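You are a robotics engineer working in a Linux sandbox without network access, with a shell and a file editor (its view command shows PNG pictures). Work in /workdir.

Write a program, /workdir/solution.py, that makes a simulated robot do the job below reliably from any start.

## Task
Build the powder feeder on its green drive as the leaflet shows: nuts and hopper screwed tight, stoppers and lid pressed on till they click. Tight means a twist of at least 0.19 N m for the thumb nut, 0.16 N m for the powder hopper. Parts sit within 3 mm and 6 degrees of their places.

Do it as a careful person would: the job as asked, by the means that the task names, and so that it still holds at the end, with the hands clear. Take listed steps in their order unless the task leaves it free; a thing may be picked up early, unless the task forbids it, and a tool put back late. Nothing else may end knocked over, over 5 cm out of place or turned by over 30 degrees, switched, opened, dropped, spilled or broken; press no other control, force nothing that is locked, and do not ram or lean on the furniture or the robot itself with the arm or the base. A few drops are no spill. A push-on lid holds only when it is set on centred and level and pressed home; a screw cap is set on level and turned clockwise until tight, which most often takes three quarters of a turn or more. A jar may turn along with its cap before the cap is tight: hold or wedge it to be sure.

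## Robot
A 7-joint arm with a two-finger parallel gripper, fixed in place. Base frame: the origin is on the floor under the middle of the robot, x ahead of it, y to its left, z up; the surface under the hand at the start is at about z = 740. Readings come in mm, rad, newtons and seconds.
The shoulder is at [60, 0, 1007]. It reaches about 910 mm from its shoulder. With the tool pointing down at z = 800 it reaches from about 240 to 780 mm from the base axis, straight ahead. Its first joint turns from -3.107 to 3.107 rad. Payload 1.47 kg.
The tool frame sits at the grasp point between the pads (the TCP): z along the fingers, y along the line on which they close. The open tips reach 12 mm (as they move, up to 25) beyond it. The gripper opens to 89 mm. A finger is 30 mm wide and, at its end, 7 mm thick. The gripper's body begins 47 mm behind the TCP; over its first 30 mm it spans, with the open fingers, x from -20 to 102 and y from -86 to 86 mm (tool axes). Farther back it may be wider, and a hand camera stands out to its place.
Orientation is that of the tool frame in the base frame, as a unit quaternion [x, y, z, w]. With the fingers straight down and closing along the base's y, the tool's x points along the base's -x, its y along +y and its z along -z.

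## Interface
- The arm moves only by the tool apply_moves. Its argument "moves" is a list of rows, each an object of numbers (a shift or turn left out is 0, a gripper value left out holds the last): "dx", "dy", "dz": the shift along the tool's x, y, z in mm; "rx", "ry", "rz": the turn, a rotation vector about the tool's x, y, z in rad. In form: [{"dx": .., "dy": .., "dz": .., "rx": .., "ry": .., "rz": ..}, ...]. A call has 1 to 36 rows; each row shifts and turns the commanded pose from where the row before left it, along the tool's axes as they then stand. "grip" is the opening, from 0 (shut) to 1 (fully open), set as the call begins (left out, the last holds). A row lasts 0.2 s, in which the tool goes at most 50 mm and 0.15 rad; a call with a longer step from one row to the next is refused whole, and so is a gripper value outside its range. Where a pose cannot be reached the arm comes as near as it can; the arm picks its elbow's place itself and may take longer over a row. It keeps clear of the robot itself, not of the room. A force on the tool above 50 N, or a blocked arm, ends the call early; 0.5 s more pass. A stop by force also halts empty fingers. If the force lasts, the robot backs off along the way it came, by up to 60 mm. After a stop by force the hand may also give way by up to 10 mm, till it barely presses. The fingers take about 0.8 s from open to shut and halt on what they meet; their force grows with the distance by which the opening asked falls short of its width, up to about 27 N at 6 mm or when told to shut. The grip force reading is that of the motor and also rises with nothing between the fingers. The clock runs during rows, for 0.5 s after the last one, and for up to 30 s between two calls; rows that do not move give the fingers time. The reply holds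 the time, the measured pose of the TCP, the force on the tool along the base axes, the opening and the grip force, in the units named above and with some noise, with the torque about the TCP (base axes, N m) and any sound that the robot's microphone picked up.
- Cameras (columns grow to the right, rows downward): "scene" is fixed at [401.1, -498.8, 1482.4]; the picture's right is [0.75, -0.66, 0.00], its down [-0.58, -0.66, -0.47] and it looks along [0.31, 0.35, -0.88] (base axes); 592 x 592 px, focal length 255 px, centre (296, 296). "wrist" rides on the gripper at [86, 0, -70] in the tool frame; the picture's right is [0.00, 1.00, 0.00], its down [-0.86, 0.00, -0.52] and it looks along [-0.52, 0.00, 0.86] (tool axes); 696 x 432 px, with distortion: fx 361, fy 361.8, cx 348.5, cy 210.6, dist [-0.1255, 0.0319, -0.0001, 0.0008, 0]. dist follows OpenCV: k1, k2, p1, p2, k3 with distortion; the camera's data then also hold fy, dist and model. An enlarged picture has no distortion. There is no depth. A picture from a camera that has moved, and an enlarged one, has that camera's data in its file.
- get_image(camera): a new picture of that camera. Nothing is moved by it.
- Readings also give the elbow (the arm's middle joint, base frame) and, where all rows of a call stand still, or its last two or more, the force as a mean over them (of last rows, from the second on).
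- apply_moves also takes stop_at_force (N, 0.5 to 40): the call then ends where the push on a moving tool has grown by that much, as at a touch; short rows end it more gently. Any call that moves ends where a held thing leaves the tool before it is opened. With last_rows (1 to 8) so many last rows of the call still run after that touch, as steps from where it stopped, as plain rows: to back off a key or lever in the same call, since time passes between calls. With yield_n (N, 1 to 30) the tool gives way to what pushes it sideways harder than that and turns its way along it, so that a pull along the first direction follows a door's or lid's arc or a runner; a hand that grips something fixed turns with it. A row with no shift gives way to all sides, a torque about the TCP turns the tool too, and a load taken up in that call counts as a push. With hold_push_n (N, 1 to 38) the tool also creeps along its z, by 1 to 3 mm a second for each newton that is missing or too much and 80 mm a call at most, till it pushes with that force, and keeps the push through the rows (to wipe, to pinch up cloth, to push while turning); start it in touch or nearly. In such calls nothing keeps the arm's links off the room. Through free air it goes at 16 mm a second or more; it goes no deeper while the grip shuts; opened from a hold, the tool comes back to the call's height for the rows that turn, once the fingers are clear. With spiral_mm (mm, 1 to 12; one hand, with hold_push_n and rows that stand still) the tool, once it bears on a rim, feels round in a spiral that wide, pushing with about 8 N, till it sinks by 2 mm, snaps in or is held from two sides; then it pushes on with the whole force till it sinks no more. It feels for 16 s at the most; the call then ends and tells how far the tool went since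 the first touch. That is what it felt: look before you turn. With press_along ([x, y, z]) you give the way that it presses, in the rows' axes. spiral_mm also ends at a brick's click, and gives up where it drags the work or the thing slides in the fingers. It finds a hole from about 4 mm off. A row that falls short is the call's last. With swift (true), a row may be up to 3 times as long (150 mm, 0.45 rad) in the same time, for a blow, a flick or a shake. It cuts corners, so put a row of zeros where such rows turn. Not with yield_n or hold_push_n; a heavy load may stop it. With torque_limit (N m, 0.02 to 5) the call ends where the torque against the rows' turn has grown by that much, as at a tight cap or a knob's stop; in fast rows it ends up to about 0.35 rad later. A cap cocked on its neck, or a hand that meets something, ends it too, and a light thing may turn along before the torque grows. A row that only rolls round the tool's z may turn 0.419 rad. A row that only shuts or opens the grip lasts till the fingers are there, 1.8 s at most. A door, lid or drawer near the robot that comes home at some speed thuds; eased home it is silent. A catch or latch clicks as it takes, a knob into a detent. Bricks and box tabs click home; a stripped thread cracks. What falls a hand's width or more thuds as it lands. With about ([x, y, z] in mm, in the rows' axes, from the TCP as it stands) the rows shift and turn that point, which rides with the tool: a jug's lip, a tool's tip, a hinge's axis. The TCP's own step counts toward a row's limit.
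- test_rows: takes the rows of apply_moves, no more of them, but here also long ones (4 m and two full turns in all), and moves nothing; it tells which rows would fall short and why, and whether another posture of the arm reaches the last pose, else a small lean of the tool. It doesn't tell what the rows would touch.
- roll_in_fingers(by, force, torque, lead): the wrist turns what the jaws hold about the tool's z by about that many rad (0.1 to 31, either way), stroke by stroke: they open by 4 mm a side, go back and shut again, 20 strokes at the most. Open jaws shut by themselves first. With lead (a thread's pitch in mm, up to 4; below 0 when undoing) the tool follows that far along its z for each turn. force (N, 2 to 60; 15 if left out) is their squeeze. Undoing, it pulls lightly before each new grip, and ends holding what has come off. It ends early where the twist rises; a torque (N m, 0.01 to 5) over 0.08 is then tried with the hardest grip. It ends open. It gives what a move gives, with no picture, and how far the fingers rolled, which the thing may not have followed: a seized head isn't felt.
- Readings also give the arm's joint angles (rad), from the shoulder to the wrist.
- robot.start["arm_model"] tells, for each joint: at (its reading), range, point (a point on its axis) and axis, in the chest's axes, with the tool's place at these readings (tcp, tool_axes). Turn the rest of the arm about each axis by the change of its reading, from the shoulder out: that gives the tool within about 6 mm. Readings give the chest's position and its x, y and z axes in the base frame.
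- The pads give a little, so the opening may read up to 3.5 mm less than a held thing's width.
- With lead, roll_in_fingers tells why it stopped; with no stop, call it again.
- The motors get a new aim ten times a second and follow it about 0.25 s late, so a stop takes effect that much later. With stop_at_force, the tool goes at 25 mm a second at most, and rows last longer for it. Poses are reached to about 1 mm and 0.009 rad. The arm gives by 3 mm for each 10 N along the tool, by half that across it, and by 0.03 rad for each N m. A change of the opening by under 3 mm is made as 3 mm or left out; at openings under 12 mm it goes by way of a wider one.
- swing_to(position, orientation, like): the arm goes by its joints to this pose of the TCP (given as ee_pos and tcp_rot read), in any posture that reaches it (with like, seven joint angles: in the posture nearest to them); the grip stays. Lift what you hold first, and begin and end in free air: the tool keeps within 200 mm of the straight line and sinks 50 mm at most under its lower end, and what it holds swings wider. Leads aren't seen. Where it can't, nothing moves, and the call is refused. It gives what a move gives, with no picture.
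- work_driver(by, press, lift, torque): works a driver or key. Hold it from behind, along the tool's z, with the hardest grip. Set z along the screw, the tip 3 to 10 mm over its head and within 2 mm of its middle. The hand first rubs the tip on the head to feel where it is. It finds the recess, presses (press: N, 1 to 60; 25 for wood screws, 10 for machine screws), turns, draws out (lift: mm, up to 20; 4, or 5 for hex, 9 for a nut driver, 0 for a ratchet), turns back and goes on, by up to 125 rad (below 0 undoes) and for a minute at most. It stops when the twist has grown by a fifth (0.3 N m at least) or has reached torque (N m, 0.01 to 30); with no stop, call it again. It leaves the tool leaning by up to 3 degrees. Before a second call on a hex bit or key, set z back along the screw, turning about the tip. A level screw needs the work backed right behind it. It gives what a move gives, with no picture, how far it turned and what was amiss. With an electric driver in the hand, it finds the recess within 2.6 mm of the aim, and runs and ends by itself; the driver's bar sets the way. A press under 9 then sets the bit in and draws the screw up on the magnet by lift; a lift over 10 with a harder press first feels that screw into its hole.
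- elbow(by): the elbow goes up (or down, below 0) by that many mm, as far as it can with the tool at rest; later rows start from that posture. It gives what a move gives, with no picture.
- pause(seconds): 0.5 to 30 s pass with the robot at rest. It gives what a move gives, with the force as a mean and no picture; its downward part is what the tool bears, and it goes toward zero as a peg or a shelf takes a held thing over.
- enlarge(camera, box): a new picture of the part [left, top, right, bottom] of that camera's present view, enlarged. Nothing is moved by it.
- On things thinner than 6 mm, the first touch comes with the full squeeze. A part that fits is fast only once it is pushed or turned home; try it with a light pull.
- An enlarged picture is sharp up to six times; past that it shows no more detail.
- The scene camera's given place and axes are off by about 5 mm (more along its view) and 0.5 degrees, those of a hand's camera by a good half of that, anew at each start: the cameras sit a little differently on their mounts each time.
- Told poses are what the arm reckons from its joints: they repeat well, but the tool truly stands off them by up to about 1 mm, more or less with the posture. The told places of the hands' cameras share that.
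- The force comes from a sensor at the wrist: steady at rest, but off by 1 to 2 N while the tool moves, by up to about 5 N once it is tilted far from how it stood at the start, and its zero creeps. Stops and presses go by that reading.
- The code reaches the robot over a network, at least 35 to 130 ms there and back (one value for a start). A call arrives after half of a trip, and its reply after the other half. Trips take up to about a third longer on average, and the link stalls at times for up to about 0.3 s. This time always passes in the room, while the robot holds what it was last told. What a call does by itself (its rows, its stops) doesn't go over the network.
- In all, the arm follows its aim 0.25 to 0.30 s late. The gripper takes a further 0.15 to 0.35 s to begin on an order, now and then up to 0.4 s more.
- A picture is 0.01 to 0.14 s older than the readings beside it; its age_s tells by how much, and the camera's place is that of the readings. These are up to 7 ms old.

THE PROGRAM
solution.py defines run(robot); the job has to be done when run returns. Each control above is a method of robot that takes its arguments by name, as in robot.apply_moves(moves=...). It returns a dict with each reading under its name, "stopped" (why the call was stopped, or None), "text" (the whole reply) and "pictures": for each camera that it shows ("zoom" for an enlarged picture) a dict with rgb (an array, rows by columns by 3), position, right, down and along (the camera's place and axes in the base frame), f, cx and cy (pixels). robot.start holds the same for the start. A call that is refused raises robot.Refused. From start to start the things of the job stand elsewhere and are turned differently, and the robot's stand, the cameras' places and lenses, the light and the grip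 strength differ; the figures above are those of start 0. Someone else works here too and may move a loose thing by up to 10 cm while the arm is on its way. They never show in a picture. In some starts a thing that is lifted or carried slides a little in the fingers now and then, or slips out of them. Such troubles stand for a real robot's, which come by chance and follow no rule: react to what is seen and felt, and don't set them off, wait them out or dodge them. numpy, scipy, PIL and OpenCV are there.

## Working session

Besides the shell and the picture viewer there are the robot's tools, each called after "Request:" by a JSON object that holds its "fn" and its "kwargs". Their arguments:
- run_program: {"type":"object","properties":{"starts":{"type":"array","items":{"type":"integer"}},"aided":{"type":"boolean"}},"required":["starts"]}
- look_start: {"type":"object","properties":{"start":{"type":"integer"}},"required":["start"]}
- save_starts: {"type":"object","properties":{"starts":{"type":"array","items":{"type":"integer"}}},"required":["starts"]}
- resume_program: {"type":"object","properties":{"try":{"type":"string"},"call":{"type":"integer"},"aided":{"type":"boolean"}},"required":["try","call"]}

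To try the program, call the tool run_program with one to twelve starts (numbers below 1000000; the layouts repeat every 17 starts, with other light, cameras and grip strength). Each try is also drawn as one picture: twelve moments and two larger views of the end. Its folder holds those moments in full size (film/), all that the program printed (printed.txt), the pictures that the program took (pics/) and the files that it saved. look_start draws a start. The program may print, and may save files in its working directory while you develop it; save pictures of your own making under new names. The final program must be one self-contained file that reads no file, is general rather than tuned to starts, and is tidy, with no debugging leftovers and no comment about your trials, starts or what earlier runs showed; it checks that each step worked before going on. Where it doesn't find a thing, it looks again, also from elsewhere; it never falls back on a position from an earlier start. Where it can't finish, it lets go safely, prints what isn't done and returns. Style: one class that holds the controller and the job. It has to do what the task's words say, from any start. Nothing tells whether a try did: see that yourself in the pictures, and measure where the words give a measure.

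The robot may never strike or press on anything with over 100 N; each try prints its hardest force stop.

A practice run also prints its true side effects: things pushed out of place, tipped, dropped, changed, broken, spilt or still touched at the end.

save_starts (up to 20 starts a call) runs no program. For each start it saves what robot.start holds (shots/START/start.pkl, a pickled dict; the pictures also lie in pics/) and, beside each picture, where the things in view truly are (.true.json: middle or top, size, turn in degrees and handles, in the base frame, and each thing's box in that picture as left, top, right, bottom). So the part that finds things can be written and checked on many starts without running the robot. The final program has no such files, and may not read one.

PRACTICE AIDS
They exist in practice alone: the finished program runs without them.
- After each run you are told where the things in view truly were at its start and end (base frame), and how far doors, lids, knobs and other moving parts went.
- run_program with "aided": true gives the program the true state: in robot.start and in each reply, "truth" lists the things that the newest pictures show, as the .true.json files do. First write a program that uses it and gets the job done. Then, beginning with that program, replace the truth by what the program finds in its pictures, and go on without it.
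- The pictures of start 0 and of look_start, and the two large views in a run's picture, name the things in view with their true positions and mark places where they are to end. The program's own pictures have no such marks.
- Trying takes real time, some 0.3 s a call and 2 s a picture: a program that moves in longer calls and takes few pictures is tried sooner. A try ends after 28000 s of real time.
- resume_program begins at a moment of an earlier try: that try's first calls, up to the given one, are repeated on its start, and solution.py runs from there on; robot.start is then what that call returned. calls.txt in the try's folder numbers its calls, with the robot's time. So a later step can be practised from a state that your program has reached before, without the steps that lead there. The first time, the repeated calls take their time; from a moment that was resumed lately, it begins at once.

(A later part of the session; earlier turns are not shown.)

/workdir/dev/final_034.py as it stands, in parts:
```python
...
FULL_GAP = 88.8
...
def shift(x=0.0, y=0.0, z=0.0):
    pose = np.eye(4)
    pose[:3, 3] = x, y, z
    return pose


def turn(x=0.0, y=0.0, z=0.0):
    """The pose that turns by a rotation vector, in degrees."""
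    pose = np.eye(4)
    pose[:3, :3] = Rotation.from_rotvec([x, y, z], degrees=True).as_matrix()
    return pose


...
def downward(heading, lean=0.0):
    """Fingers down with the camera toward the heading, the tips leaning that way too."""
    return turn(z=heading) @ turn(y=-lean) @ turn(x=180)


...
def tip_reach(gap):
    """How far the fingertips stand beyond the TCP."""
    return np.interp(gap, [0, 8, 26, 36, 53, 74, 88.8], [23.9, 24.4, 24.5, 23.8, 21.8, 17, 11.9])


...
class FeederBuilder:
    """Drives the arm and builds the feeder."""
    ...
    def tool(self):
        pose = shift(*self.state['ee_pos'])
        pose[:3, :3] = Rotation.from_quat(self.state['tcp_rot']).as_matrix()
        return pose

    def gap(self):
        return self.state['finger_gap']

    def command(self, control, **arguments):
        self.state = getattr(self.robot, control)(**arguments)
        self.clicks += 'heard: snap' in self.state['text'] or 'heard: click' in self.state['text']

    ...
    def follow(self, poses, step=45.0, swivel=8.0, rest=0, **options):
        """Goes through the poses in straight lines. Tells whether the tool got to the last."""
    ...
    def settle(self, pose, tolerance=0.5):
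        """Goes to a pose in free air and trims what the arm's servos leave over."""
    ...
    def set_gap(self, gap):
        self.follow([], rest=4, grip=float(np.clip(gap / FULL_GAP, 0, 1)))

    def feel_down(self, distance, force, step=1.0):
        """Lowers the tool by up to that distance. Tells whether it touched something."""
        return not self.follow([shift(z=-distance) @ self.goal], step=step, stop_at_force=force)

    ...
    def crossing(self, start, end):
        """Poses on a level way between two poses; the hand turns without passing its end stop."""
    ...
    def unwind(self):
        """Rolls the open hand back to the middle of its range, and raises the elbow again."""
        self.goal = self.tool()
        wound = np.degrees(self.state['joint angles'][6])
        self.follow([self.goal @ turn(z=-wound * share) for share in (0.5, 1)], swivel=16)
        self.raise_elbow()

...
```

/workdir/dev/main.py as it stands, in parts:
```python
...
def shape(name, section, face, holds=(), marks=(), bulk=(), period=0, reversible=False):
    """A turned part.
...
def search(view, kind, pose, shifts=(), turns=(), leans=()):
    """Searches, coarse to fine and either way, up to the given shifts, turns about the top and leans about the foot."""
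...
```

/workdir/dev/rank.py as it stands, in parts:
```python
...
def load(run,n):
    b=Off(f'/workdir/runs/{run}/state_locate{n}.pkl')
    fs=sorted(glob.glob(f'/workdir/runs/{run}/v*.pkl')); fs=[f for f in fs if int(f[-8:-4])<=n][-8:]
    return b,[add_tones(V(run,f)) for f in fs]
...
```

View /workdir/runs/034_start311/film.png

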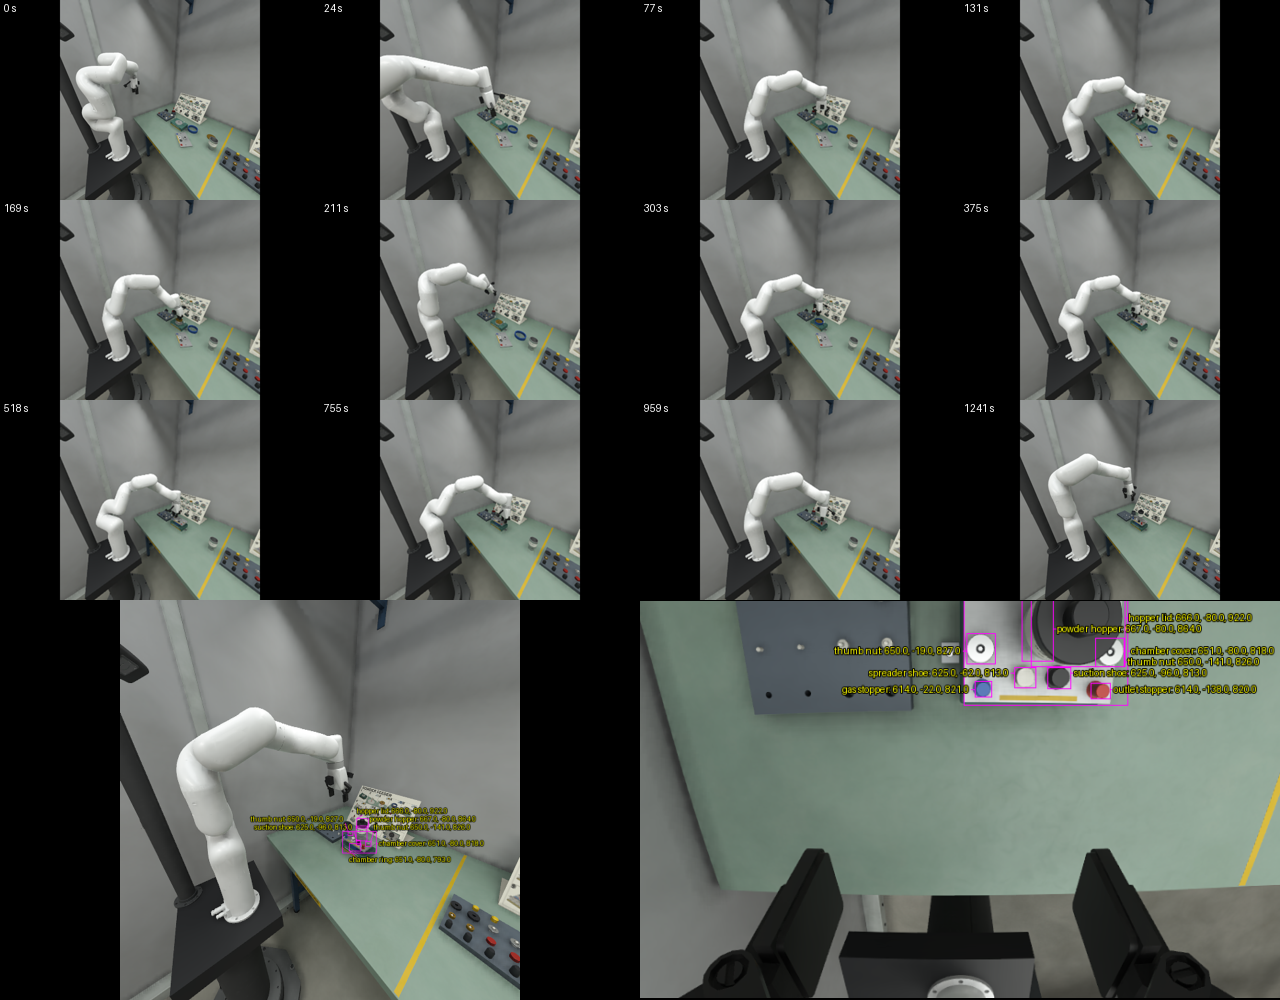

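```bash
cd /workdir; cat runs/034_start306/printed.txt; tail -62 runs/034_start306/calls.txt | tr '\n' ';'; echo; ls runs/034_start306/pics | grep png | tail -20 | tr '\n' ' '; cat dev/off.py | head -60
```

```text
Looking again: the fingers met something on their way round the thumb nut.
Looking again: the stirrer does not seem to sit right.
The feeder is built.
416 1076.0 s apply_moves;417 1078.1 s apply_moves;418 1080.4 s apply_moves;419 1080.5 s enlarge;420 1082.6 s apply_moves;421 1082.6 s enlarge;422 1085.4 s apply_moves;423 1086.7 s apply_moves;424 1087.9 s apply_moves;425 1090.6 s apply_moves;426 1092.6 s apply_moves;427 1092.6 s enlarge;428 1095.3 s apply_moves;429 1100.8 s apply_moves;430 1100.9 s enlarge;431 1102.6 s apply_moves;432 1110.4 s apply_moves;433 1118.9 s apply_moves;434 1123.0 s apply_moves;435 1125.8 s apply_moves;436 1127.7 s apply_moves;437 1127.8 s enlarge;438 1130.2 s apply_moves;439 1131.5 s apply_moves;440 1133.7 s apply_moves;441 1135.5 s apply_moves;442 1135.5 s enlarge;443 1137.8 s apply_moves;444 1137.8 s enlarge;445 1139.9 s apply_moves;446 1139.9 s enlarge;447 1162.4 s apply_moves;448 1162.5 s enlarge;449 1165.0 s apply_moves;450 1165.0 s enlarge;451 1167.9 s apply_moves;452 1169.2 s apply_moves;453 1170.4 s apply_moves;454 1171.5 s apply_moves;455 1174.3 s apply_moves;456 1176.1 s apply_moves;457 1176.1 s enlarge;458 1178.1 s apply_moves;459 1185.5 s apply_moves;460 1185.5 s enlarge;461 1187.1 s apply_moves;462 1194.7 s apply_moves;463 1196.4 s apply_moves;464 1198.4 s apply_moves;465 1198.5 s enlarge;466 1200.6 s apply_moves;467 1203.3 s apply_moves;468 1204.5 s apply_moves;469 1206.9 s apply_moves;470 1209.1 s apply_moves;471 1210.4 s apply_moves;472 1212.6 s apply_moves;473 1212.6 s enlarge;474 1214.5 s apply_moves;475 1216.0 s apply_moves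;476 1218.4 s apply_moves;477 1220.4 s apply_moves;
429_zoom.png 435_zoom.png 438_zoom.png 443_zoom.png 449_zoom.png 458_zoom.png 462_zoom.png 464_zoom.png 470_zoom.png 473_zoom.png 481_zoom.png 486_zoom.png 488_zoom.png 490_zoom.png 492_zoom.png 494_zoom.png 501_zoom.png 505_zoom.png 510_zoom.png 518_zoom.png """offline helpers"""
import sys, pickle, glob
sys.path.insert(0,'/workdir/dev')
from main import *
import main
np.set_printoptions(precision=2, suppress=True, linewidth=200)
KINDS = {k.name: k for k in [DRIVE, THRUST_WASHER, BRASS_WASHER, DISC, RING, COVER, NUT, HOPPER, STIRRER, LID, *SHOES.values(), *STOPPERS.values()]}
def V(run, n, mount=None):
    f = n if isinstance(n, str) else glob.glob(f'/workdir/runs/{run:03d}_start*/v{n:04d}.pkl')[0] if isinstance(run,int) else f'/workdir/runs/{run}/v{n:04d}.pkl'
    v = Record(**pickle.load(open(f,'rb')))
    if v.rgb.ndim < 3: v.rgb = cv2.imdecode(v.rgb, 1)
    if mount is not None: v.pose = v.told @ nudge(mount)
    return v
def draw(v, items=(), gain=1.0, s=1):
    im = np.clip(v.rgb.astype(float)*gain,0,255).astype(np.uint8)
    if s != 1: im = cv2.resize(im, None, fx=s, fy=s, interpolation=cv2.INTER_CUBIC)
    for i,(k,p) in enumerate(items):
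        _, px, _ = shown_edges(v,k,p)
        for u in px: cv2.circle(im, tuple(np.round(((u+.5)*s-.5)*16).astype(int)), 12, [(255,0,0),(0,255,0),(0,255,255)][i%3], -1, cv2.LINE_AA, 4)
    return im
def sheet(ims, cols=2, name='a', size=(696,434)):
    ims = [cv2.resize(i, size, interpolation=cv2.INTER_AREA) if size else i for i in ims]
    while len(ims)%cols: ims.append(ims[0]*0)
    cv2.imwrite(f'/workdir/pics/{name}.png', np.vstack([np.hstack(ims[i:i+cols]) for i in range(0,len(ims),cols)])[...,::-1])
def crop(v,items,gain=1,s=2):
    k,p=items[0]
    im=draw(v,items,gain,s=s); px=project(v,apply(p,k.shell))*s; c=(px.min(0)+px.max(0))/2; h=max(np.ptp(px,axis=0))/2+15
    return cv2.getRectSubPix(im,(int(2*h),int(2*h)),tuple(c))
```

```bash
cd /workdir; cat > dev/pv.py <<'EOF'
import sys, cv2, numpy as np
run=sys.argv[1]; ims=[]
for n in sys.argv[2:]:
    import glob
    f=glob.glob(f'/workdir/runs/{run}/pics/{int(n):03d}_*.png')[0]
    im=cv2.imread(f); s=min(420/im.shape[0],500/im.shape[1]); im=cv2.resize(im,None,fx=s,fy=s,interpolation=cv2.INTER_AREA)
    c=np.zeros((424,504,3),np.uint8); c[:im.shape[0],:im.shape[1]]=im; cv2.putText(c,n,(4,20),0,.7,(0,255,255),2); ims.append(c)
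while len(ims)%3: ims.append(ims[0]*0)
cv2.imwrite('/workdir/pics/a.png',np.vstack([np.hstack(ims[i:i+3]) for i in range(0,len(ims),3)]))
EOF
python3 dev/pv.py 034_start306 473 481 486 488 490 518
```

```text
(no output)
```

View /workdir/pics/a.png

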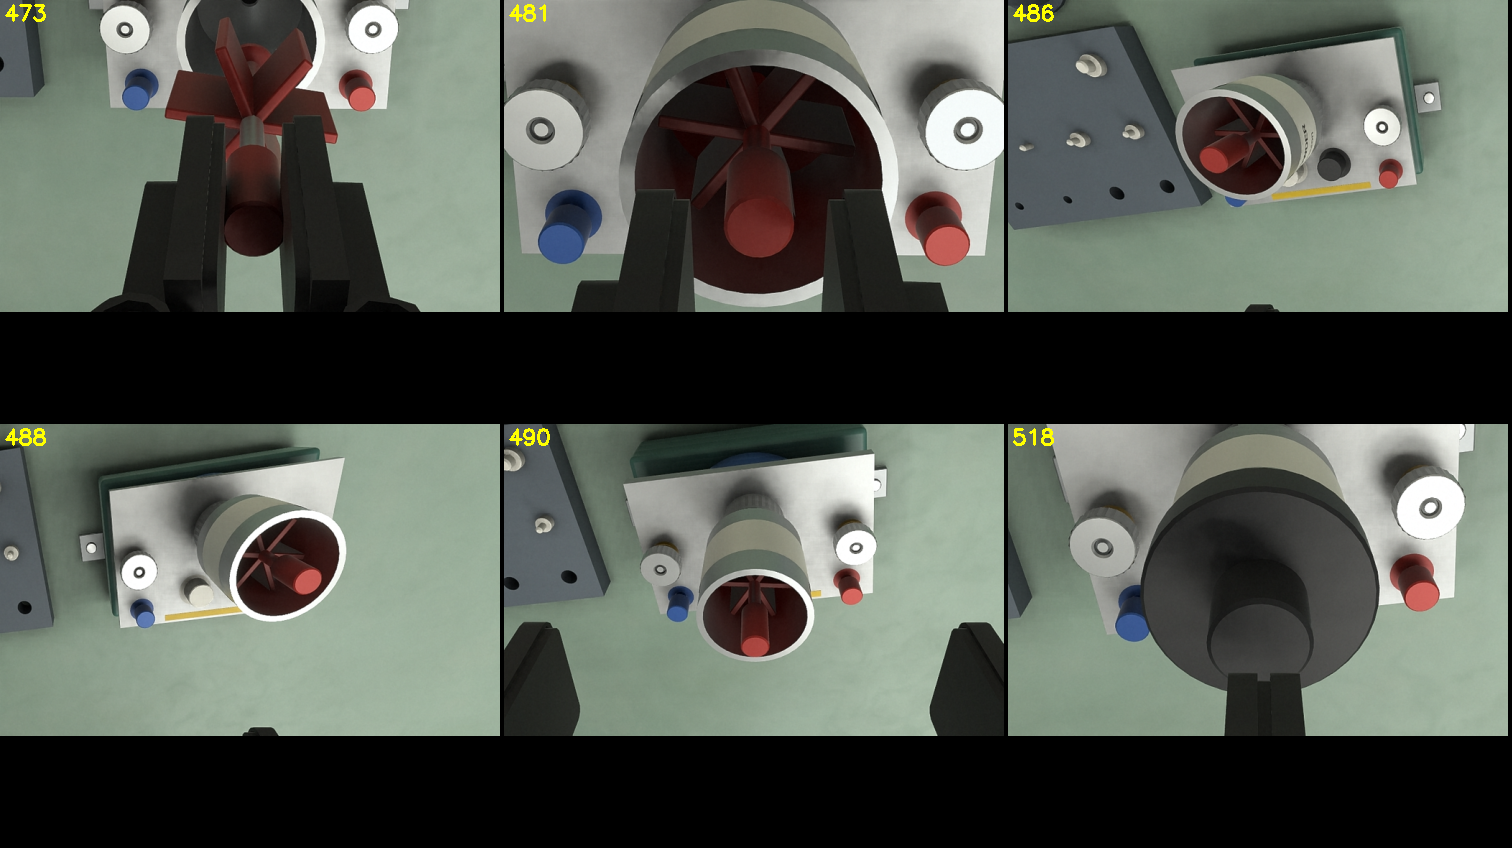

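```bash
cd /workdir; cat > solution.py <<'EOF'
def run(robot):
    r = robot.get_image(camera='wrist')
    T = r['truth']; T = T['things'] if isinstance(T, dict) else T
    for t in T:
        print(t['name'], t.get('centre'), t.get('foot_top_z'), 'tilt', t.get('tilt'), {k: v for k, v in t.items() if k not in ('name', 'centre', 'foot_top_z', 'tilt', 'box', 'size', 'yaw')})
EOF
grep -h -A1 "^height stirrer" runs/031*/log.txt runs/028*/log.txt
```

```text
height stirrer [0.58 0.03 2.43] [0.15 0.09 1.55] 0.48
     true [666. -80. 881.] [829. 932.] tilt 0 yaw 70.0
--
height stirrer [0.4  0.18 0.25] [ 0.09  0.18 -0.34] 0.42
     true [666. -80. 881.] [830. 932.] tilt 0 yaw 80.0
--
height stirrer [0.45 0.06 3.12] [0.1  0.09 2.46] 0.55
     true [666. -79. 881.] [829. 932.] tilt 1 yaw 79.0
--
height stirrer [ 1.   -0.41  2.44] [ 0.21 -0.38  0.92] 0.44
     true [666. -80. 881.] [830. 932.] tilt 0 yaw 79.0
--
height stirrer [-0.03 -0.22 -7.35] [-0.02 -0.22 -7.35] 0.38
     true [668. -80. 881.] [829. 933.] tilt 3 yaw 72.0
--
height stirrer [ 0.8   0.05 -0.35] [ 0.17  0.07 -1.53] 0.39
     true [667. -80. 881.] [830. 932.] tilt 0 yaw 80.0
--
height stirrer [ 0.51  1.8  -4.54] [ 0.08  1.79 -5.36] 0.27
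     true [668. -79. 881.] [828. 933.] tilt 3 yaw 81.0
--
height stirrer [-0.05 -0.72  3.13] [-0.02 -0.72  3.19] 0.37
     true [666. -80. 881.] [829. 932.] tilt 1 yaw 80.0
```

Request:
{"fn": "resume_program", "kwargs": {"try": "034_start306", "call": 446, "aided": true}}

```text
start 306: the program ran to its end; ended at 1140 s after 1 calls; force stops 0; side effects: none; picture: runs/035_start306/film.png
truly, at the start (base frame, mm): white thrust washer middle [712.0, 85.0, 771.0], turned 90.0 degrees; metering disc middle [776.0, -376.0, 748.0], turned 104.0 degrees; chamber ring middle [716.0, -252.0, 753.0], turned 110.0 degrees; chamber cover middle [575.0, -285.0, 752.0], turned -81.0 degrees; brass washer middle [660.0, 80.0, 771.0], turned 90.0 degrees; brass washer middle [660.0, 130.0, 771.0], turned 90.0 degrees; spreader shoe middle [608.0, 80.0, 760.0], turned 90.0 degrees; suction shoe middle [608.0, 130.0, 760.0], turned 90.0 degrees; stirrer middle [785.0, 120.0, 795.0], turned 90.0 degrees; thumb nut middle [702.0, 187.0, 770.0], turned 90.0 degrees; thumb nut middle [655.0, 199.0, 770.0], turned 98.0 degrees; gas stopper middle [608.0, 180.0, 768.0], turned 90.0 degrees; outlet stopper middle [608.0, 230.0, 768.0], turned 90.0 degrees; powder hopper middle [550.0, -454.0, 788.0], turned -87.0 degrees; hopper lid middle [891.0, 184.0, 757.0], turned 69.0 degrees
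truly, at the end (base frame, mm): chamber ring middle [651.0, -80.0, 793.0], turned 110.0 degrees; chamber cover middle [650.0, -80.0, 818.0], turned -90.0 degrees; brass washer middle [650.0, -141.0, 816.0], turned 70.0 degrees; brass washer middle [650.0, -19.0, 816.0], turned 70.0 degrees; spreader shoe middle [625.0, -63.0, 812.0], turned 19.0 degrees; suction shoe middle [625.0, -96.0, 812.0], turned 80.0 degrees; stirrer middle [667.0, -80.0, 881.0], turned 80.0 degrees; thumb nut middle [650.0, -19.0, 826.0], turned 59.0 degrees; thumb nut middle [650.0, -141.0, 826.0], turned -58.0 degrees; gas stopper middle [614.0, -22.0, 820.0], turned 80.0 degrees; outlet stopper middle [613.0, -138.0, 820.0], turned 60.0 degrees; powder hopper middle [666.0, -80.0, 864.0], turned -52.0 degrees; hopper lid middle [891.0, 184.0, 757.0], turned 69.0 degrees; feeder leaflet middle [963.0, -111.0, 873.0], turned -86.0 degrees
white thrust washer [650.0, -80.0, 786.0] [784.0, 788.0] tilt 0 {}
metering disc [650.0, -80.0, 796.0] [788.0, 804.0] tilt 0 {}
chamber ring [651.0, -80.0, 793.0] [780.0, 806.0] tilt 0 {}
chamber cover [650.0, -80.0, 818.0] [806.0, 830.0] tilt 0 {}
brass washer [650.0, -141.0, 816.0] [814.0, 818.0] tilt 0 {}
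brass washer [650.0, -19.0, 816.0] [814.0, 818.0] tilt 0 {}
spreader shoe [625.0, -63.0, 812.0] [795.0, 830.0] tilt 0 {}
suction shoe [625.0, -96.0, 812.0] [795.0, 830.0] tilt 0 {}
stirrer [667.0, -80.0, 881.0] [829.0, 932.0] tilt 0 {}
thumb nut [650.0, -19.0, 826.0] [818.0, 835.0] tilt 0 {}
thumb nut [650.0, -141.0, 826.0] [818.0, 835.0] tilt 0 {}
gas stopper [614.0, -22.0, 820.0] [807.0, 834.0] tilt 0 {}
outlet stopper [613.0, -138.0, 820.0] [806.0, 834.0] tilt 0 {}
powder hopper [666.0, -80.0, 864.0] [816.0, 912.0] tilt 0 {}
hopper lid [891.0, 184.0, 757.0] [740.0, 774.0] tilt 0 {}
feeder leaflet [963.0, -111.0, 873.0] [740.0, 1005.0] tilt 0 {}
```

```bash
cd /workdir; sed -n 276,296p runs/034_start311/calls.txt; cat dev/final_034.py > solution.py; cat >> solution.py <<'EOF'


def run(robot):
    b = FeederBuilder(robot) if 'arm_model' in robot.start else None
    if b is None:
        import pickle
        first = pickle.load(open('/workdir/shots/0/start.pkl', 'rb'))
        b = FeederBuilder(Record(start=first)); b.robot = robot
    b.state = robot.pause(seconds=0.5); b.goal = b.tool()
    def nuts():
        r = robot.get_image(camera='scene'); T = r['truth']; T = T['things'] if isinstance(T, dict) else T
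        return [(t['centre'], t['yaw']) for t in T if t['name'] == 'thumb nut']
    print('before', nuts())
    for y in (-141.0, -19.0):
        pose = shift(650, y, 818 + 6.5) @ downward(0) @ shift(z=-tip_reach(25))
        b.follow([shift(z=900 - b.goal[2, 3]) @ b.goal, shift(z=50) @ pose], step=20, grip=40 / FULL_GAP, rest=2)
        b.feel_down(50, 8, step=4); b.settle(pose, .6); b.set_gap(0); b.follow([], rest=3)
        out = []
        for i in range(9):
            b.follow([b.goal @ turn(z=0.5)], rest=2, swivel=0.4)
            out.append(round(b.state['moment'][2], 3))
            if abs(out[-1]) > 0.23: break
        print('nut', y, 'gap', b.gap(), 'twist by half degree steps', out, nuts())
        b.set_gap(40); b.follow([], rest=3)
    print('after', nuts())
EOF
ls shots | head -3
```

```text
276 789.4 s apply_moves
277 790.4 s apply_moves
278 790.4 s enlarge
279 818.7 s roll_in_fingers
280 819.7 s apply_moves
281 820.5 s apply_moves
282 821.5 s apply_moves
283 821.6 s enlarge
284 823.1 s apply_moves
285 825.1 s apply_moves
286 826.9 s apply_moves
287 827.9 s apply_moves
288 828.0 s enlarge
289 841.4 s roll_in_fingers
290 842.4 s apply_moves
291 843.2 s apply_moves
292 844.3 s apply_moves
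293 844.3 s enlarge
294 845.7 s apply_moves
295 848.0 s apply_moves
296 849.8 s apply_moves
0
1
10
```

```bash
cd /workdir; sed -i 's/for i in range(9):/for i in range(24):/' solution.py; tail -12 solution.py
```

```text
    for y in (-141.0, -19.0):
        pose = shift(650, y, 818 + 6.5) @ downward(0) @ shift(z=-tip_reach(25))
        b.follow([shift(z=900 - b.goal[2, 3]) @ b.goal, shift(z=50) @ pose], step=20, grip=40 / FULL_GAP, rest=2)
        b.feel_down(50, 8, step=4); b.settle(pose, .6); b.set_gap(0); b.follow([], rest=3)
        out = []
        for i in range(24):
            b.follow([b.goal @ turn(z=0.5)], rest=2, swivel=0.4)
            out.append(round(b.state['moment'][2], 3))
            if abs(out[-1]) > 0.23: break
        print('nut', y, 'gap', b.gap(), 'twist by half degree steps', out, nuts())
        b.set_gap(40); b.follow([], rest=3)
    print('after', nuts())
```

Request:
{"fn": "resume_program", "kwargs": {"try": "034_start311", "call": 294, "aided": true}}

```text
start 311: the program crashed; ended at 846 s after 0 calls; force stops 0; side effects: none; picture: runs/036_start311/film.png
truly, at the start (base frame, mm): metering disc middle [751.0, -379.0, 748.0], turned 65.0 degrees; chamber ring middle [705.0, -218.0, 753.0], turned 116.0 degrees; chamber cover middle [531.0, -225.0, 752.0], turned -123.0 degrees; brass washer middle [660.0, 130.0, 771.0], turned 90.0 degrees; spreader shoe middle [608.0, 80.0, 760.0], turned 90.0 degrees; suction shoe middle [608.0, 130.0, 760.0], turned 90.0 degrees; stirrer middle [785.0, 120.0, 795.0], turned 90.0 degrees; thumb nut middle [668.0, 168.0, 770.0], turned 83.0 degrees; thumb nut middle [679.0, 216.0, 770.0], turned 93.0 degrees; gas stopper middle [608.0, 180.0, 768.0], turned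 90.0 degrees; outlet stopper middle [608.0, 230.0, 768.0], turned 90.0 degrees; powder hopper middle [634.0, -417.0, 788.0], turned -109.0 degrees; hopper lid middle [764.0, 249.0, 757.0], turned 79.0 degrees
truly, at the end (base frame, mm): chamber ring middle [651.0, -80.0, 793.0], turned 92.0 degrees; chamber cover middle [651.0, -80.0, 818.0], turned -90.0 degrees; brass washer middle [650.0, -141.0, 816.0], turned 71.0 degrees; brass washer middle [650.0, -18.0, 816.0], turned 36.0 degrees; spreader shoe middle [608.0, 80.0, 760.0], turned 90.0 degrees; suction shoe middle [608.0, 130.0, 760.0], turned 90.0 degrees; stirrer middle [785.0, 120.0, 795.0], turned 90.0 degrees; thumb nut middle [650.0, -141.0, 826.0], turned -75.0 degrees; thumb nut middle [650.0, -19.0, 827.0], turned 167.0 degrees; powder hopper middle [634.0, -417.0, 788.0], turned -109.0 degrees; hopper lid middle [764.0, 249.0, 757.0], turned 79.0 degrees; feeder leaflet middle [950.0, -19.0, 873.0], turned -92.0 degrees; knurled nut middle [664.0, -511.0, 766.0], turned 90.0 degrees; brass bush middle [616.0, -511.0, 764.0], turned 90.0 degrees; locating pin middle [570.0, -511.0, 763.0], turned 90.0 degrees; knurled nut middle [664.0, -557.0, 766.0], turned 90.0 degrees
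Traceback (most recent call last):
  File "solution.py", line 1756, in run
    b = FeederBuilder(robot) if 'arm_model' in robot.start else None
        ~~~~~~~~~~~~~^^^^^^^
  File "solution.py", line 764, in __init__
    self.lens = robot.start['pictures']['wrist']
                ~~~~~~~~~~~~~~~~~~~~~~~^^^^^^^^^
KeyError: 'wrist'
```

```bash
cd /workdir; sed -i "s/b = FeederBuilder(robot) if 'arm_model' in robot.start else None/b = None/" solution.py; cat > dev/nutyaw.py <<'EOF'
import sys, glob, pickle
for run in sys.argv[1:]:
    last={}
    print(run)
    for f in sorted(glob.glob(f'/workdir/runs/{run}/v*.pkl')):
        import types
        d=pickle.load(open(f,'rb')); T=d['truth']
        if not T: continue
        T=T['things'] if isinstance(T,dict) else T
        for t in T:
            if t['name']=='thumb nut' and abs(t['centre'][0]-650)<3 and min(abs(t['centre'][1]+19),abs(t['centre'][1]+141))<3 and t['centre'][2]<829:
                k='A' if t['centre'][1]>-80 else 'B'
                if abs(last.get(k,999)-t['yaw'])>0.5:
                    print('  ',f[-9:-4],k,t['centre'][2],t['yaw'],d['hint'] and d['hint'][0]); last[k]=t['yaw']
EOF
cd dev; ./py nutyaw.py 031_start191 031_start198 031_start201 031_start203 028_start146 028_start150 028_start152 028_start157
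```

```text
031_start191
   v0216 A 827.0 83.0 thumb nut
   v0257 B 826.0 61.0 thumb nut
   v0262 B 826.0 -89.0 thumb nut
   v0272 A 826.0 96.0 thumb nut
   v0278 A 826.0 93.0 thumb nut
031_start198
   v0270 A 827.0 -66.0 thumb nut
   v0306 B 826.0 61.0 thumb nut
   v0311 B 826.0 -77.0 thumb nut
   v0324 A 826.0 48.0 thumb nut
031_start201
   v0192 A 827.0 -72.0 thumb nut
   v0228 B 826.0 41.0 thumb nut
   v0233 B 826.0 -98.0 thumb nut
   v0243 A 826.0 61.0 thumb nut
031_start203
   v0194 A 827.0 28.0 thumb nut
   v0230 B 826.0 82.0 thumb nut
   v0236 B 826.0 -59.0 thumb nut
   v0247 A 826.0 64.0 thumb nut
028_start146
   v0221 A 827.0 -59.0 thumb nut
   v0258 B 826.0 77.0 thumb nut
   v0264 B 826.0 -64.0 thumb nut
   v0277 A 826.0 65.0 thumb nut
028_start150
   v0197 A 827.0 28.0 thumb nut
   v0230 B 826.0 39.0 thumb nut
   v0236 B 826.0 -11.0 thumb nut
   v0246 A 826.0 43.0 thumb nut
   v0258 B 826.0 -14.0 thumb nut
028_start152
   v0231 A 827.0 -25.0 thumb nut
   v0267 B 826.0 82.0 thumb nut
   v0272 B 826.0 -69.0 thumb nut
   v0282 A 826.0 43.0 thumb nut
   v0292 B 826.0 -70.0 thumb nut
028_start157
   v0317 A 827.0 151.0 thumb nut
   v0354 B 826.0 61.0 thumb nut
   v0360 B 826.0 21.0 thumb nut
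   v0370 A 826.0 91.0 thumb nut
   v0381 B 826.0 17.0 thumb nut
```

Request:
{"fn": "resume_program", "kwargs": {"try": "034_start311", "call": 294, "aided": true}}

```text
start 311: the program ran to its end; ended at 920 s after 53 calls; force stops 0; side effects: none; picture: runs/037_start311/film.png
truly, at the start (base frame, mm): metering disc middle [751.0, -379.0, 748.0], turned 65.0 degrees; chamber ring middle [705.0, -218.0, 753.0], turned 116.0 degrees; chamber cover middle [531.0, -225.0, 752.0], turned -123.0 degrees; brass washer middle [660.0, 130.0, 771.0], turned 90.0 degrees; spreader shoe middle [608.0, 80.0, 760.0], turned 90.0 degrees; suction shoe middle [608.0, 130.0, 760.0], turned 90.0 degrees; stirrer middle [785.0, 120.0, 795.0], turned 90.0 degrees; thumb nut middle [668.0, 168.0, 770.0], turned 83.0 degrees; thumb nut middle [679.0, 216.0, 770.0], turned 93.0 degrees; gas stopper middle [608.0, 180.0, 768.0], turned 90.0 degrees; outlet stopper middle [608.0, 230.0, 768.0], turned 90.0 degrees; powder hopper middle [634.0, -417.0, 788.0], turned -109.0 degrees; hopper lid middle [764.0, 249.0, 757.0], turned 79.0 degrees
truly, at the end (base frame, mm): chamber ring middle [651.0, -80.0, 793.0], turned 92.0 degrees; chamber cover middle [651.0, -80.0, 818.0], turned -90.0 degrees; brass washer middle [650.0, -141.0, 816.0], turned 71.0 degrees; brass washer middle [650.0, -18.0, 816.0], turned 36.0 degrees; spreader shoe middle [608.0, 80.0, 760.0], turned 90.0 degrees; suction shoe middle [608.0, 130.0, 760.0], turned 90.0 degrees; thumb nut middle [650.0, -141.0, 826.0], turned -75.0 degrees; thumb nut middle [650.0, -19.0, 827.0], turned 156.0 degrees; gas stopper middle [608.0, 180.0, 768.0], turned 90.0 degrees; outlet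 stopper middle [608.0, 230.0, 768.0], turned 90.0 degrees; powder hopper middle [634.0, -417.0, 788.0], turned -109.0 degrees; hopper lid middle [764.0, 249.0, 757.0], turned 79.0 degrees; feeder leaflet middle [950.0, -19.0, 873.0], turned -92.0 degrees
before [([650.0, -141.0, 826.0], -75.0), ([650.0, -19.0, 827.0], 167.0)]
nut -141.0 gap 24.4 twist by half degree steps [0.07, 0.09, 0.1, 0.25] [([650.0, -141.0, 826.0], -75.0), ([650.0, -19.0, 827.0], 169.0)]
nut -19.0 gap 24.4 twist by half degree steps [0.07, 0.19, 0.03, 0.08, 0.07, -0.01, 0.06, 0.15, 0.03, 0.15, 0.11, 0.14, 0.08, 0.07, 0.07, 0.07, 0.04, 0.12, 0.1, 0.09, 0.13, 0.18, 0.14, 0.08] [([650.0, -141.0, 826.0], -75.0), ([650.0, -19.0, 827.0], 157.0)]
after [([650.0, -141.0, 826.0], -75.0), ([650.0, -19.0, 827.0], 156.0)]
```

```bash
cd /workdir
cat > dev/twist_base.py <<'EOF'


def begin(robot):
    import pickle
    b = FeederBuilder(Record(start=pickle.load(open('/workdir/shots/0/start.pkl', 'rb')))); b.robot = robot
    b.state = robot.pause(seconds=0.5); b.goal = b.tool()
    return b
def nuts(b):
    r = b.robot.get_image(camera='scene'); T = r['truth']; T = T['things'] if isinstance(T, dict) else T
    return {('A' if t['centre'][1] > -80 else 'B') + t['name'][0]: t['yaw'] for t in T if t['name'] in ('thumb nut', 'brass washer')}
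def over(b, y):
    pose = shift(650, y, 818 + 6.5) @ downward(0) @ shift(z=-tip_reach(25))
    if np.linalg.norm((pose - b.tool())[:3, 3]) > 8:
        b.follow([shift(z=900 - b.goal[2, 3]) @ b.goal, shift(z=50) @ pose], step=20, grip=40 / FULL_GAP, rest=2)
        b.feel_down(50, 8, step=4)
    else:
        b.goal = b.tool(); b.follow(b.crossing(b.goal, pose), step=5)
    b.settle(pose, .6)
def static(b, steps=12, size=0.5, limit=0.23):
    b.set_gap(0); b.follow([], rest=3); out = []
    for i in range(steps):
        b.follow([b.goal @ turn(z=size)], rest=2, swivel=0.4)
        out.append(round(b.state['moment'][2], 3))
        if abs(out[-1]) > limit: break
    held = []
    for i in range(6):
        b.command('pause', seconds=0.5); held.append(b.state['moment'][2])
    print('  static', out, 'held', held, 'F', b.state['wrist_force'], nuts(b))
    b.set_gap(40); b.follow([], rest=3)
def roll(b, by=5, torque=0.25, force=15, lead=1.0):
    t = b.state['time']
    b.command('roll_in_fingers', by=by, force=force, torque=torque, lead=lead)
    print('  roll', b.state['fingers rolled'], b.state['strokes'], 'rose' in b.state['text'], round(b.state['time'] - t), 's', nuts(b))
    b.unwind()
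A, B = -19.0, -141.0
EOF
cat > dev/twist.py <<'EOF'
def run(robot):
    b = begin(robot); print(nuts(b))
    for i in range(3):
        robot.pause(seconds=10); print('wait', nuts(b))
    for i in range(3):
        print('A'); over(b, A); roll(b)
    over(b, A); static(b)
    print('B'); over(b, B); static(b); over(b, B); roll(b)
    print('A'); over(b, A); static(b)
    for i in range(2):
        robot.pause(seconds=10); print('wait', nuts(b))
EOF
cat dev/final_034.py dev/twist_base.py dev/twist.py > solution.py
```

```text
(no output)
```

Request:
{"fn": "resume_program", "kwargs": {"try": "034_start311", "call": 294, "aided": true}}

```text
start 311: the program ran to its end; ended at 1079 s after 113 calls; force stops 0; side effects: none; picture: runs/038_start311/film.png
truly, at the start (base frame, mm): metering disc middle [751.0, -379.0, 748.0], turned 65.0 degrees; chamber ring middle [705.0, -218.0, 753.0], turned 116.0 degrees; chamber cover middle [531.0, -225.0, 752.0], turned -123.0 degrees; brass washer middle [660.0, 130.0, 771.0], turned 90.0 degrees; spreader shoe middle [608.0, 80.0, 760.0], turned 90.0 degrees; suction shoe middle [608.0, 130.0, 760.0], turned 90.0 degrees; stirrer middle [785.0, 120.0, 795.0], turned 90.0 degrees; thumb nut middle [668.0, 168.0, 770.0], turned 83.0 degrees; thumb nut middle [679.0, 216.0, 770.0], turned 93.0 degrees; gas stopper middle [608.0, 180.0, 768.0], turned 90.0 degrees; outlet stopper middle [608.0, 230.0, 768.0], turned 90.0 degrees; powder hopper middle [634.0, -417.0, 788.0], turned -109.0 degrees; hopper lid middle [764.0, 249.0, 757.0], turned 79.0 degrees
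truly, at the end (base frame, mm): chamber ring middle [651.0, -80.0, 793.0], turned 92.0 degrees; chamber cover middle [651.0, -80.0, 818.0], turned -90.0 degrees; brass washer middle [650.0, -141.0, 816.0], turned 71.0 degrees; brass washer middle [650.0, -18.0, 816.0], turned 36.0 degrees; spreader shoe middle [608.0, 80.0, 760.0], turned 90.0 degrees; suction shoe middle [608.0, 130.0, 760.0], turned 90.0 degrees; thumb nut middle [650.0, -141.0, 826.0], turned -74.0 degrees; thumb nut middle [650.0, -19.0, 827.0], turned 160.0 degrees; gas stopper middle [608.0, 180.0, 768.0], turned 90.0 degrees; outlet stopper middle [608.0, 230.0, 768.0], turned 90.0 degrees; powder hopper middle [634.0, -417.0, 788.0], turned -109.0 degrees; hopper lid middle [764.0, 249.0, 757.0], turned 79.0 degrees; feeder leaflet middle [950.0, -19.0, 873.0], turned -92.0 degrees
{'Bb': 71.0, 'Ab': 36.0, 'Bt': -75.0, 'At': 167.0}
wait {'Bb': 71.0, 'Ab': 36.0, 'Bt': -75.0, 'At': 167.0}
wait {'Bb': 71.0, 'Ab': 36.0, 'Bt': -75.0, 'At': 167.0}
wait {'Bb': 71.0, 'Ab': 36.0, 'Bt': -75.0, 'At': 167.0}
A
  roll 0.279 2 True 14 s {'Bb': 71.0, 'Ab': 36.0, 'Bt': -75.0, 'At': 148.0}
A
  roll 0.262 2 True 13 s {'Bb': 71.0, 'Ab': 36.0, 'Bt': -75.0, 'At': 148.0}
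A
  roll 0.262 2 True 13 s {'Bb': 71.0, 'Ab': 36.0, 'Bt': -75.0, 'At': 148.0}
  static [0.1, 0.16, 0.02, -0.07, 0.05, 0.08, 0.06, 0.1, 0.07, 0.11, 0.07, 0.1] held [0.08, 0.04, 0.04, 0.06, 0.02, 0.05] F [-0.2, 0.4, 0.5] {'Bb': 71.0, 'Ab': 36.0, 'Bt': -75.0, 'At': 144.0}
B
  static [0.07, 0.1, 0.12, 0.14, 0.14, 0.16, 0.21, 0.2, 0.19, 0.16, 0.2, 0.15] held [0.13, 0.13, 0.11, 0.14, 0.11, 0.16] F [-0.8, 0.5, 0.7] {'Bb': 71.0, 'Ab': 36.0, 'Bt': -75.0, 'At': 161.0}
  roll 0.017 2 True 12 s {'Bb': 71.0, 'Ab': 36.0, 'Bt': -74.0, 'At': 163.0}
A
  static [0.03, 0.09, -0.03, 0.03, 0.04, 0.12, 0.18, -0.01, 0.1, 0.12, 0.08, 0.13] held [0.13, 0.1, 0.1, 0.08, 0.09, 0.12] F [0.0, 1.1, -0.3] {'Bb': 71.0, 'Ab': 36.0, 'Bt': -74.0, 'At': 160.0}
wait {'Bb': 71.0, 'Ab': 36.0, 'Bt': -74.0, 'At': 160.0}
wait {'Bb': 71.0, 'Ab': 36.0, 'Bt': -74.0, 'At': 160.0}
```

```bash
cd /workdir; cat > dev/twist.py <<'EOF'
def tr(b):
    r = b.robot.get_image(camera='scene'); T = r['truth']; T = T['things'] if isinstance(T, dict) else T
    print([(t['name'], t['centre'], t['foot_top_z'], t['tilt']) for t in T if t['name'] in ('chamber ring', 'chamber cover', 'metering disc', 'white thrust washer', 'brass washer')])
def run(robot):
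    b = begin(robot); print(nuts(b)); tr(b)
    print('B undo'); over(b, B); roll(b, by=-3.0, torque=1.0, force=27, lead=-1.0)
    for torque in (0.06, 0.12, 0.18, 0.25, 0.25):
        print('A', torque); over(b, A); roll(b, torque=torque)
        print('B', torque); over(b, B); roll(b, torque=torque)
    print('B'); over(b, B); static(b)
    print('A'); over(b, A); static(b)
    tr(b)
EOF
cat dev/final_034.py dev/twist_base.py dev/twist.py > solution.py
```

```text
(no output)
```

Request:
{"fn": "resume_program", "kwargs": {"try": "034_start311", "call": 294, "aided": true}}

```text
start 311: the program ran to its end; ended at 1144 s after 115 calls; force stops 0; side effects: none; picture: runs/039_start311/film.png
truly, at the start (base frame, mm): metering disc middle [751.0, -379.0, 748.0], turned 65.0 degrees; chamber ring middle [705.0, -218.0, 753.0], turned 116.0 degrees; chamber cover middle [531.0, -225.0, 752.0], turned -123.0 degrees; brass washer middle [660.0, 130.0, 771.0], turned 90.0 degrees; spreader shoe middle [608.0, 80.0, 760.0], turned 90.0 degrees; suction shoe middle [608.0, 130.0, 760.0], turned 90.0 degrees; stirrer middle [785.0, 120.0, 795.0], turned 90.0 degrees; thumb nut middle [668.0, 168.0, 770.0], turned 83.0 degrees; thumb nut middle [679.0, 216.0, 770.0], turned 93.0 degrees; gas stopper middle [608.0, 180.0, 768.0], turned 90.0 degrees; outlet stopper middle [608.0, 230.0, 768.0], turned 90.0 degrees; powder hopper middle [634.0, -417.0, 788.0], turned -109.0 degrees; hopper lid middle [764.0, 249.0, 757.0], turned 79.0 degrees
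truly, at the end (base frame, mm): chamber ring middle [651.0, -80.0, 793.0], turned 92.0 degrees; chamber cover middle [650.0, -80.0, 818.0], turned -90.0 degrees; brass washer middle [650.0, -141.0, 816.0], turned 71.0 degrees; brass washer middle [650.0, -18.0, 816.0], turned 36.0 degrees; spreader shoe middle [608.0, 80.0, 760.0], turned 90.0 degrees; suction shoe middle [608.0, 130.0, 760.0], turned 90.0 degrees; thumb nut middle [650.0, -141.0, 826.0], turned -74.0 degrees; thumb nut middle [650.0, -19.0, 827.0], turned 159.0 degrees; gas stopper middle [608.0, 180.0, 768.0], turned 90.0 degrees; outlet stopper middle [608.0, 230.0, 768.0], turned 90.0 degrees; powder hopper middle [634.0, -417.0, 788.0], turned -109.0 degrees; hopper lid middle [764.0, 249.0, 757.0], turned 79.0 degrees; feeder leaflet middle [950.0, -19.0, 873.0], turned -92.0 degrees
{'Bb': 71.0, 'Ab': 36.0, 'Bt': -75.0, 'At': 167.0}
[('chamber ring', [651.0, -80.0, 793.0], [780.0, 806.0], 0), ('chamber cover', [651.0, -80.0, 818.0], [806.0, 830.0], 0), ('brass washer', [650.0, -141.0, 816.0], [814.0, 818.0], 0), ('brass washer', [650.0, -18.0, 816.0], [814.0, 818.0], 0)]
B undo
  roll -3.002 3 False 23 s {'Bb': 71.0, 'Ab': 36.0, 'Bt': -74.0, 'At': 172.0}
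A 0.06
  roll 0.017 2 True 12 s {'Bb': 71.0, 'Ab': 36.0, 'Bt': -74.0, 'At': 166.0}
B 0.06
  roll 0.0 2 True 12 s {'Bb': 71.0, 'Ab': 36.0, 'Bt': -74.0, 'At': 167.0}
A 0.12
  roll 0.017 2 True 12 s {'Bb': 71.0, 'Ab': 36.0, 'Bt': -74.0, 'At': 163.0}
B 0.12
  roll 0.0 2 True 12 s {'Bb': 71.0, 'Ab': 36.0, 'Bt': -74.0, 'At': 165.0}
A 0.18
  roll 0.017 2 True 13 s {'Bb': 71.0, 'Ab': 36.0, 'Bt': -74.0, 'At': 163.0}
B 0.18
  roll 0.017 2 True 13 s {'Bb': 71.0, 'Ab': 36.0, 'Bt': -74.0, 'At': 165.0}
A 0.25
  roll 0.175 2 True 12 s {'Bb': 71.0, 'Ab': 36.0, 'Bt': -74.0, 'At': 156.0}
B 0.25
  roll 0.017 2 True 12 s {'Bb': 71.0, 'Ab': 36.0, 'Bt': -74.0, 'At': 157.0}
A 0.25
  roll 0.175 2 True 12 s {'Bb': 71.0, 'Ab': 36.0, 'Bt': -74.0, 'At': 154.0}
B 0.25
  roll 0.017 2 True 12 s {'Bb': 71.0, 'Ab': 36.0, 'Bt': -74.0, 'At': 157.0}
B
  static [0.14, 0.16, 0.11, 0.18, 0.24] held [0.18, 0.1, 0.15, 0.12, 0.13, 0.14] F [0.2, 0.2, -0.2] {'Bb': 71.0, 'Ab': 36.0, 'Bt': -74.0, 'At': 160.0}
A
  static [0.04, 0.04, 0.03, 0.08, 0.1, 0.1, 0.05, 0.11, 0.11, 0.09, 0.11, 0.08] held [0.12, 0.04, 0.01, -0.05, 0.03, -0.06] F [0.9, 0.7, -0.2] {'Bb': 71.0, 'Ab': 36.0, 'Bt': -74.0, 'At': 159.0}
[('chamber ring', [651.0, -80.0, 793.0], [780.0, 806.0], 0), ('chamber cover', [650.0, -80.0, 818.0], [806.0, 830.0], 0), ('brass washer', [650.0, -141.0, 816.0], [814.0, 818.0], 0), ('brass washer', [650.0, -18.0, 816.0], [814.0, 818.0], 0)]
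```

```bash
cd /workdir; cat > dev/nuttab.py <<'EOF'
import sys, glob, re
for f in sorted(glob.glob('/workdir/runs/*/log.txt')):
    L=open(f).read().split('\n'); out=[]
    for i,l in enumerate(L):
        if 'roll_in_fingers' in l and "'lead': 1.0" in l:
            m=re.search(r"\] F",l); pos=re.search(r"t [\d.]+ \[([^\]]*)\]",l).group(1).replace(',',' ').split()
            r=re.search(r"fingers rolled: ([-\d.]+)",l); tq=re.search(r"'torque': ([\d.]+)",l)
            h=next((x for x in L[i+1:i+16] if x.startswith('height thumb')),None)
            hh=h and re.findall(r"\[([^\]]*)\]",h)[1].split()[2]
            out.append(('A' if float(pos[1])>-80 else 'B', float(r.group(1)) if r else 0, 'T' if 'rose' in l else '', hh))
    if out:
        print(f.split('/')[-2], 'A %.1f B %.1f'%tuple(sum(o[1] for o in out if o[0]==k) for k in 'AB'), ' '.join(f'{a}{b:.1f}{c}({h})' for a,b,c,h in out))
EOF
python3 dev/nuttab.py
```

```text
015_start0 A 40.0 B 0.0 A12.0(None) A12.0(None) A12.0(None) A4.0T(None)
016_start0 A 36.9 B 0.0 A18.9(3.49) A15.4(1.24) A2.7(0.9)
017_start0 A 0.8 B 40.9 B18.9(2.56) B18.9(-0.57) B3.2T(-0.63) A0.8T(-0.38) B0.0T(-0.61)
021_start0 A 0.0 B 24.6 B0.3T(None) B0.3T(None) B4.0(None) B4.0(None) B4.0(None) B4.0(None) B4.0(None) B4.0(None)
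023_start102 A 37.8 B 38.8 A19.0(2.97) A13.6(0.98) B18.9(3.3) B18.9(0.35) B1.1T(-0.13) A5.2T(0.05) B0.0T(0.1)
023_start106 A 36.9 B 39.9 A18.9(3.09) A14.4(1.02) B18.9(3.19) B18.9(-0.13) B1.9T(-0.14) A3.6T(0.06) B0.3T(-0.15)
023_start121 A 37.8 B 39.9 A19.0(3.42) A16.5(0.72) B18.9(2.84) B18.9(0.16) B2.2T(-0.06) A2.3T(0.23) B0.0T(-0.18)
023_start122 A 36.8 B 39.6 A19.0(3.) A13.8(0.72) B18.9(2.61) B18.9(-0.05) B1.9T(-0.77) A3.6(-0.07) A0.4T(-0.1) B0.0T(-0.48)
023_start124 A 37.6 B 39.6 A19.0(2.84) A12.8(1.05) B18.9(2.88) B18.9(-0.53) B1.9T(-0.38) A5.7T(-0.04) B0.0T(-0.58)
023_start125 A 37.6 B 38.9 A19.0(2.75) A12.3(1.05) B18.9(2.73) B18.9(-0.07) B0.8T(0.05) A6.3T(0.08) B0.4T(-0.24)
023_start126 A 37.0 B 40.0 A19.0(3.16) A14.8(0.45) B18.9(3.21) B18.9(0.38) B1.9T(-0.13) A3.2T(-0.08) B0.4T(0.11)
024_start127 A 37.4 B 40.0 A19.0(3.2) A15.1(0.45) B18.9(3.13) B18.9(-0.19) B1.9T(-0.42) A3.3T(0.18) B0.4T(-0.11)
024_start129 A 37.2 B 40.3 A19.0(3.17) A14.9(0.63) B18.9(3.17) B18.9(0.27) B2.2T(-0.06) A3.3T(0.29) B0.4T(-0.06)
024_start130 A 33.7 B 0.0 A18.9(3.16) A14.8(0.77)
024_start131 A 36.9 B 39.6 A18.9(2.72) A12.1(0.89) B18.9(3.09) B18.9(0.34) B1.9T(0.) A6.0T(-0.39) B0.0T(-0.17)
024_start132 A 37.5 B 39.6 A18.9(3.) A13.8(0.7) B18.9(3.21) B18.9(0.28) B1.9T(-0.03) A4.8T(0.04) B0.0T(-0.39)
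024_start133 A 36.8 B 40.3 A19.0(3.05) A14.1(0.92) B18.9(3.24) B18.9(0.03) B2.6T(-0.08) A3.6(-0.01) A0.0T(-0.) B0.0T(-0.02)
024_start134 A 37.1 B 39.9 A19.0(3.12) A14.6(0.97) B18.9(3.1) B18.9(0.2) B1.9T(-0.3) A3.2(0.54) A0.3T(0.4) B0.3T(-0.1)
026_start135 A 37.7 B 39.2 A19.0(3.05) A14.1(0.8) B18.9(3.04) B18.9(-0.07) B1.5T(-0.03) A4.5T(-0.05) B0.0T(-0.09)
026_start136 A 37.4 B 40.0 A19.0(2.86) A12.9(0.86) B18.9(3.56) B18.9(0.24) B1.9T(0.16) A5.4T(-0.12) B0.4T(0.02)
026_start137 A 38.5 B 40.0 A19.0(2.85) A12.9(1.08) B18.9(3.02) B18.9(0.08) B1.9T(-0.05) A6.6T(-0.12) B0.4T(0.15)
026_start140 A 37.4 B 40.3 A18.9(3.18) A15.0(0.9) B18.9(2.98) B18.9(-0.01) B2.6T(-0.3) A3.6T(0.18) B0.0T(-0.1)
028_start146 A 37.7 B 40.0 A18.9(3.18) A15.0(0.7) B18.9(3.09) B18.9(0.2) B2.3T(-0.25) A3.9T(-0.04) B0.0T(-0.53)
028_start150 A 37.9 B 38.7 A18.9(2.95) A13.5(0.75) B18.9(2.63) B18.9(-0.19) B0.9T(-0.18) A5.6T(0.02) B0.0T(-0.37)
028_start152 A 38.6 B 40.2 A18.9(2.99) A13.8(0.66) B18.9(3.14) B18.9(-0.02) B2.3T(-0.42) A6.0T(0.22) B0.2T(-0.22)
028_start157 A 38.1 B 38.3 A18.9(2.75) A12.3(0.95) B18.9(3.02) B18.9(-0.07) B0.5T(0.32) A7.0T(-0.34) B0.0T(-0.12)
031_start191 A 36.5 B 39.6 A18.9(2.83) A12.8(0.88) B18.9(3.16) B18.9(0.38) B1.9T(-0.18) A4.7(0.13) A0.2T(-0.07) B0.0T(-0.33)
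031_start198 A 37.5 B 39.9 A18.9(3.14) A14.7(0.59) B18.9(3.08) B18.9(0.3) B1.9T(-0.5) A4.0T(-0.03) B0.3T(-0.19)
031_start201 A 37.3 B 40.5 A18.5(3.28) A15.6(0.72) B18.9(3.35) B18.9(0.32) B2.6T(-0.12) A3.2T(0.14) B0.2T(0.07)
031_start203 A 38.0 B 39.6 A18.9(2.94) A13.5(0.86) B18.9(3.4) B18.9(0.12) B1.9T(-0.03) A5.7T(0.01) B0.0T(-0.25)
```

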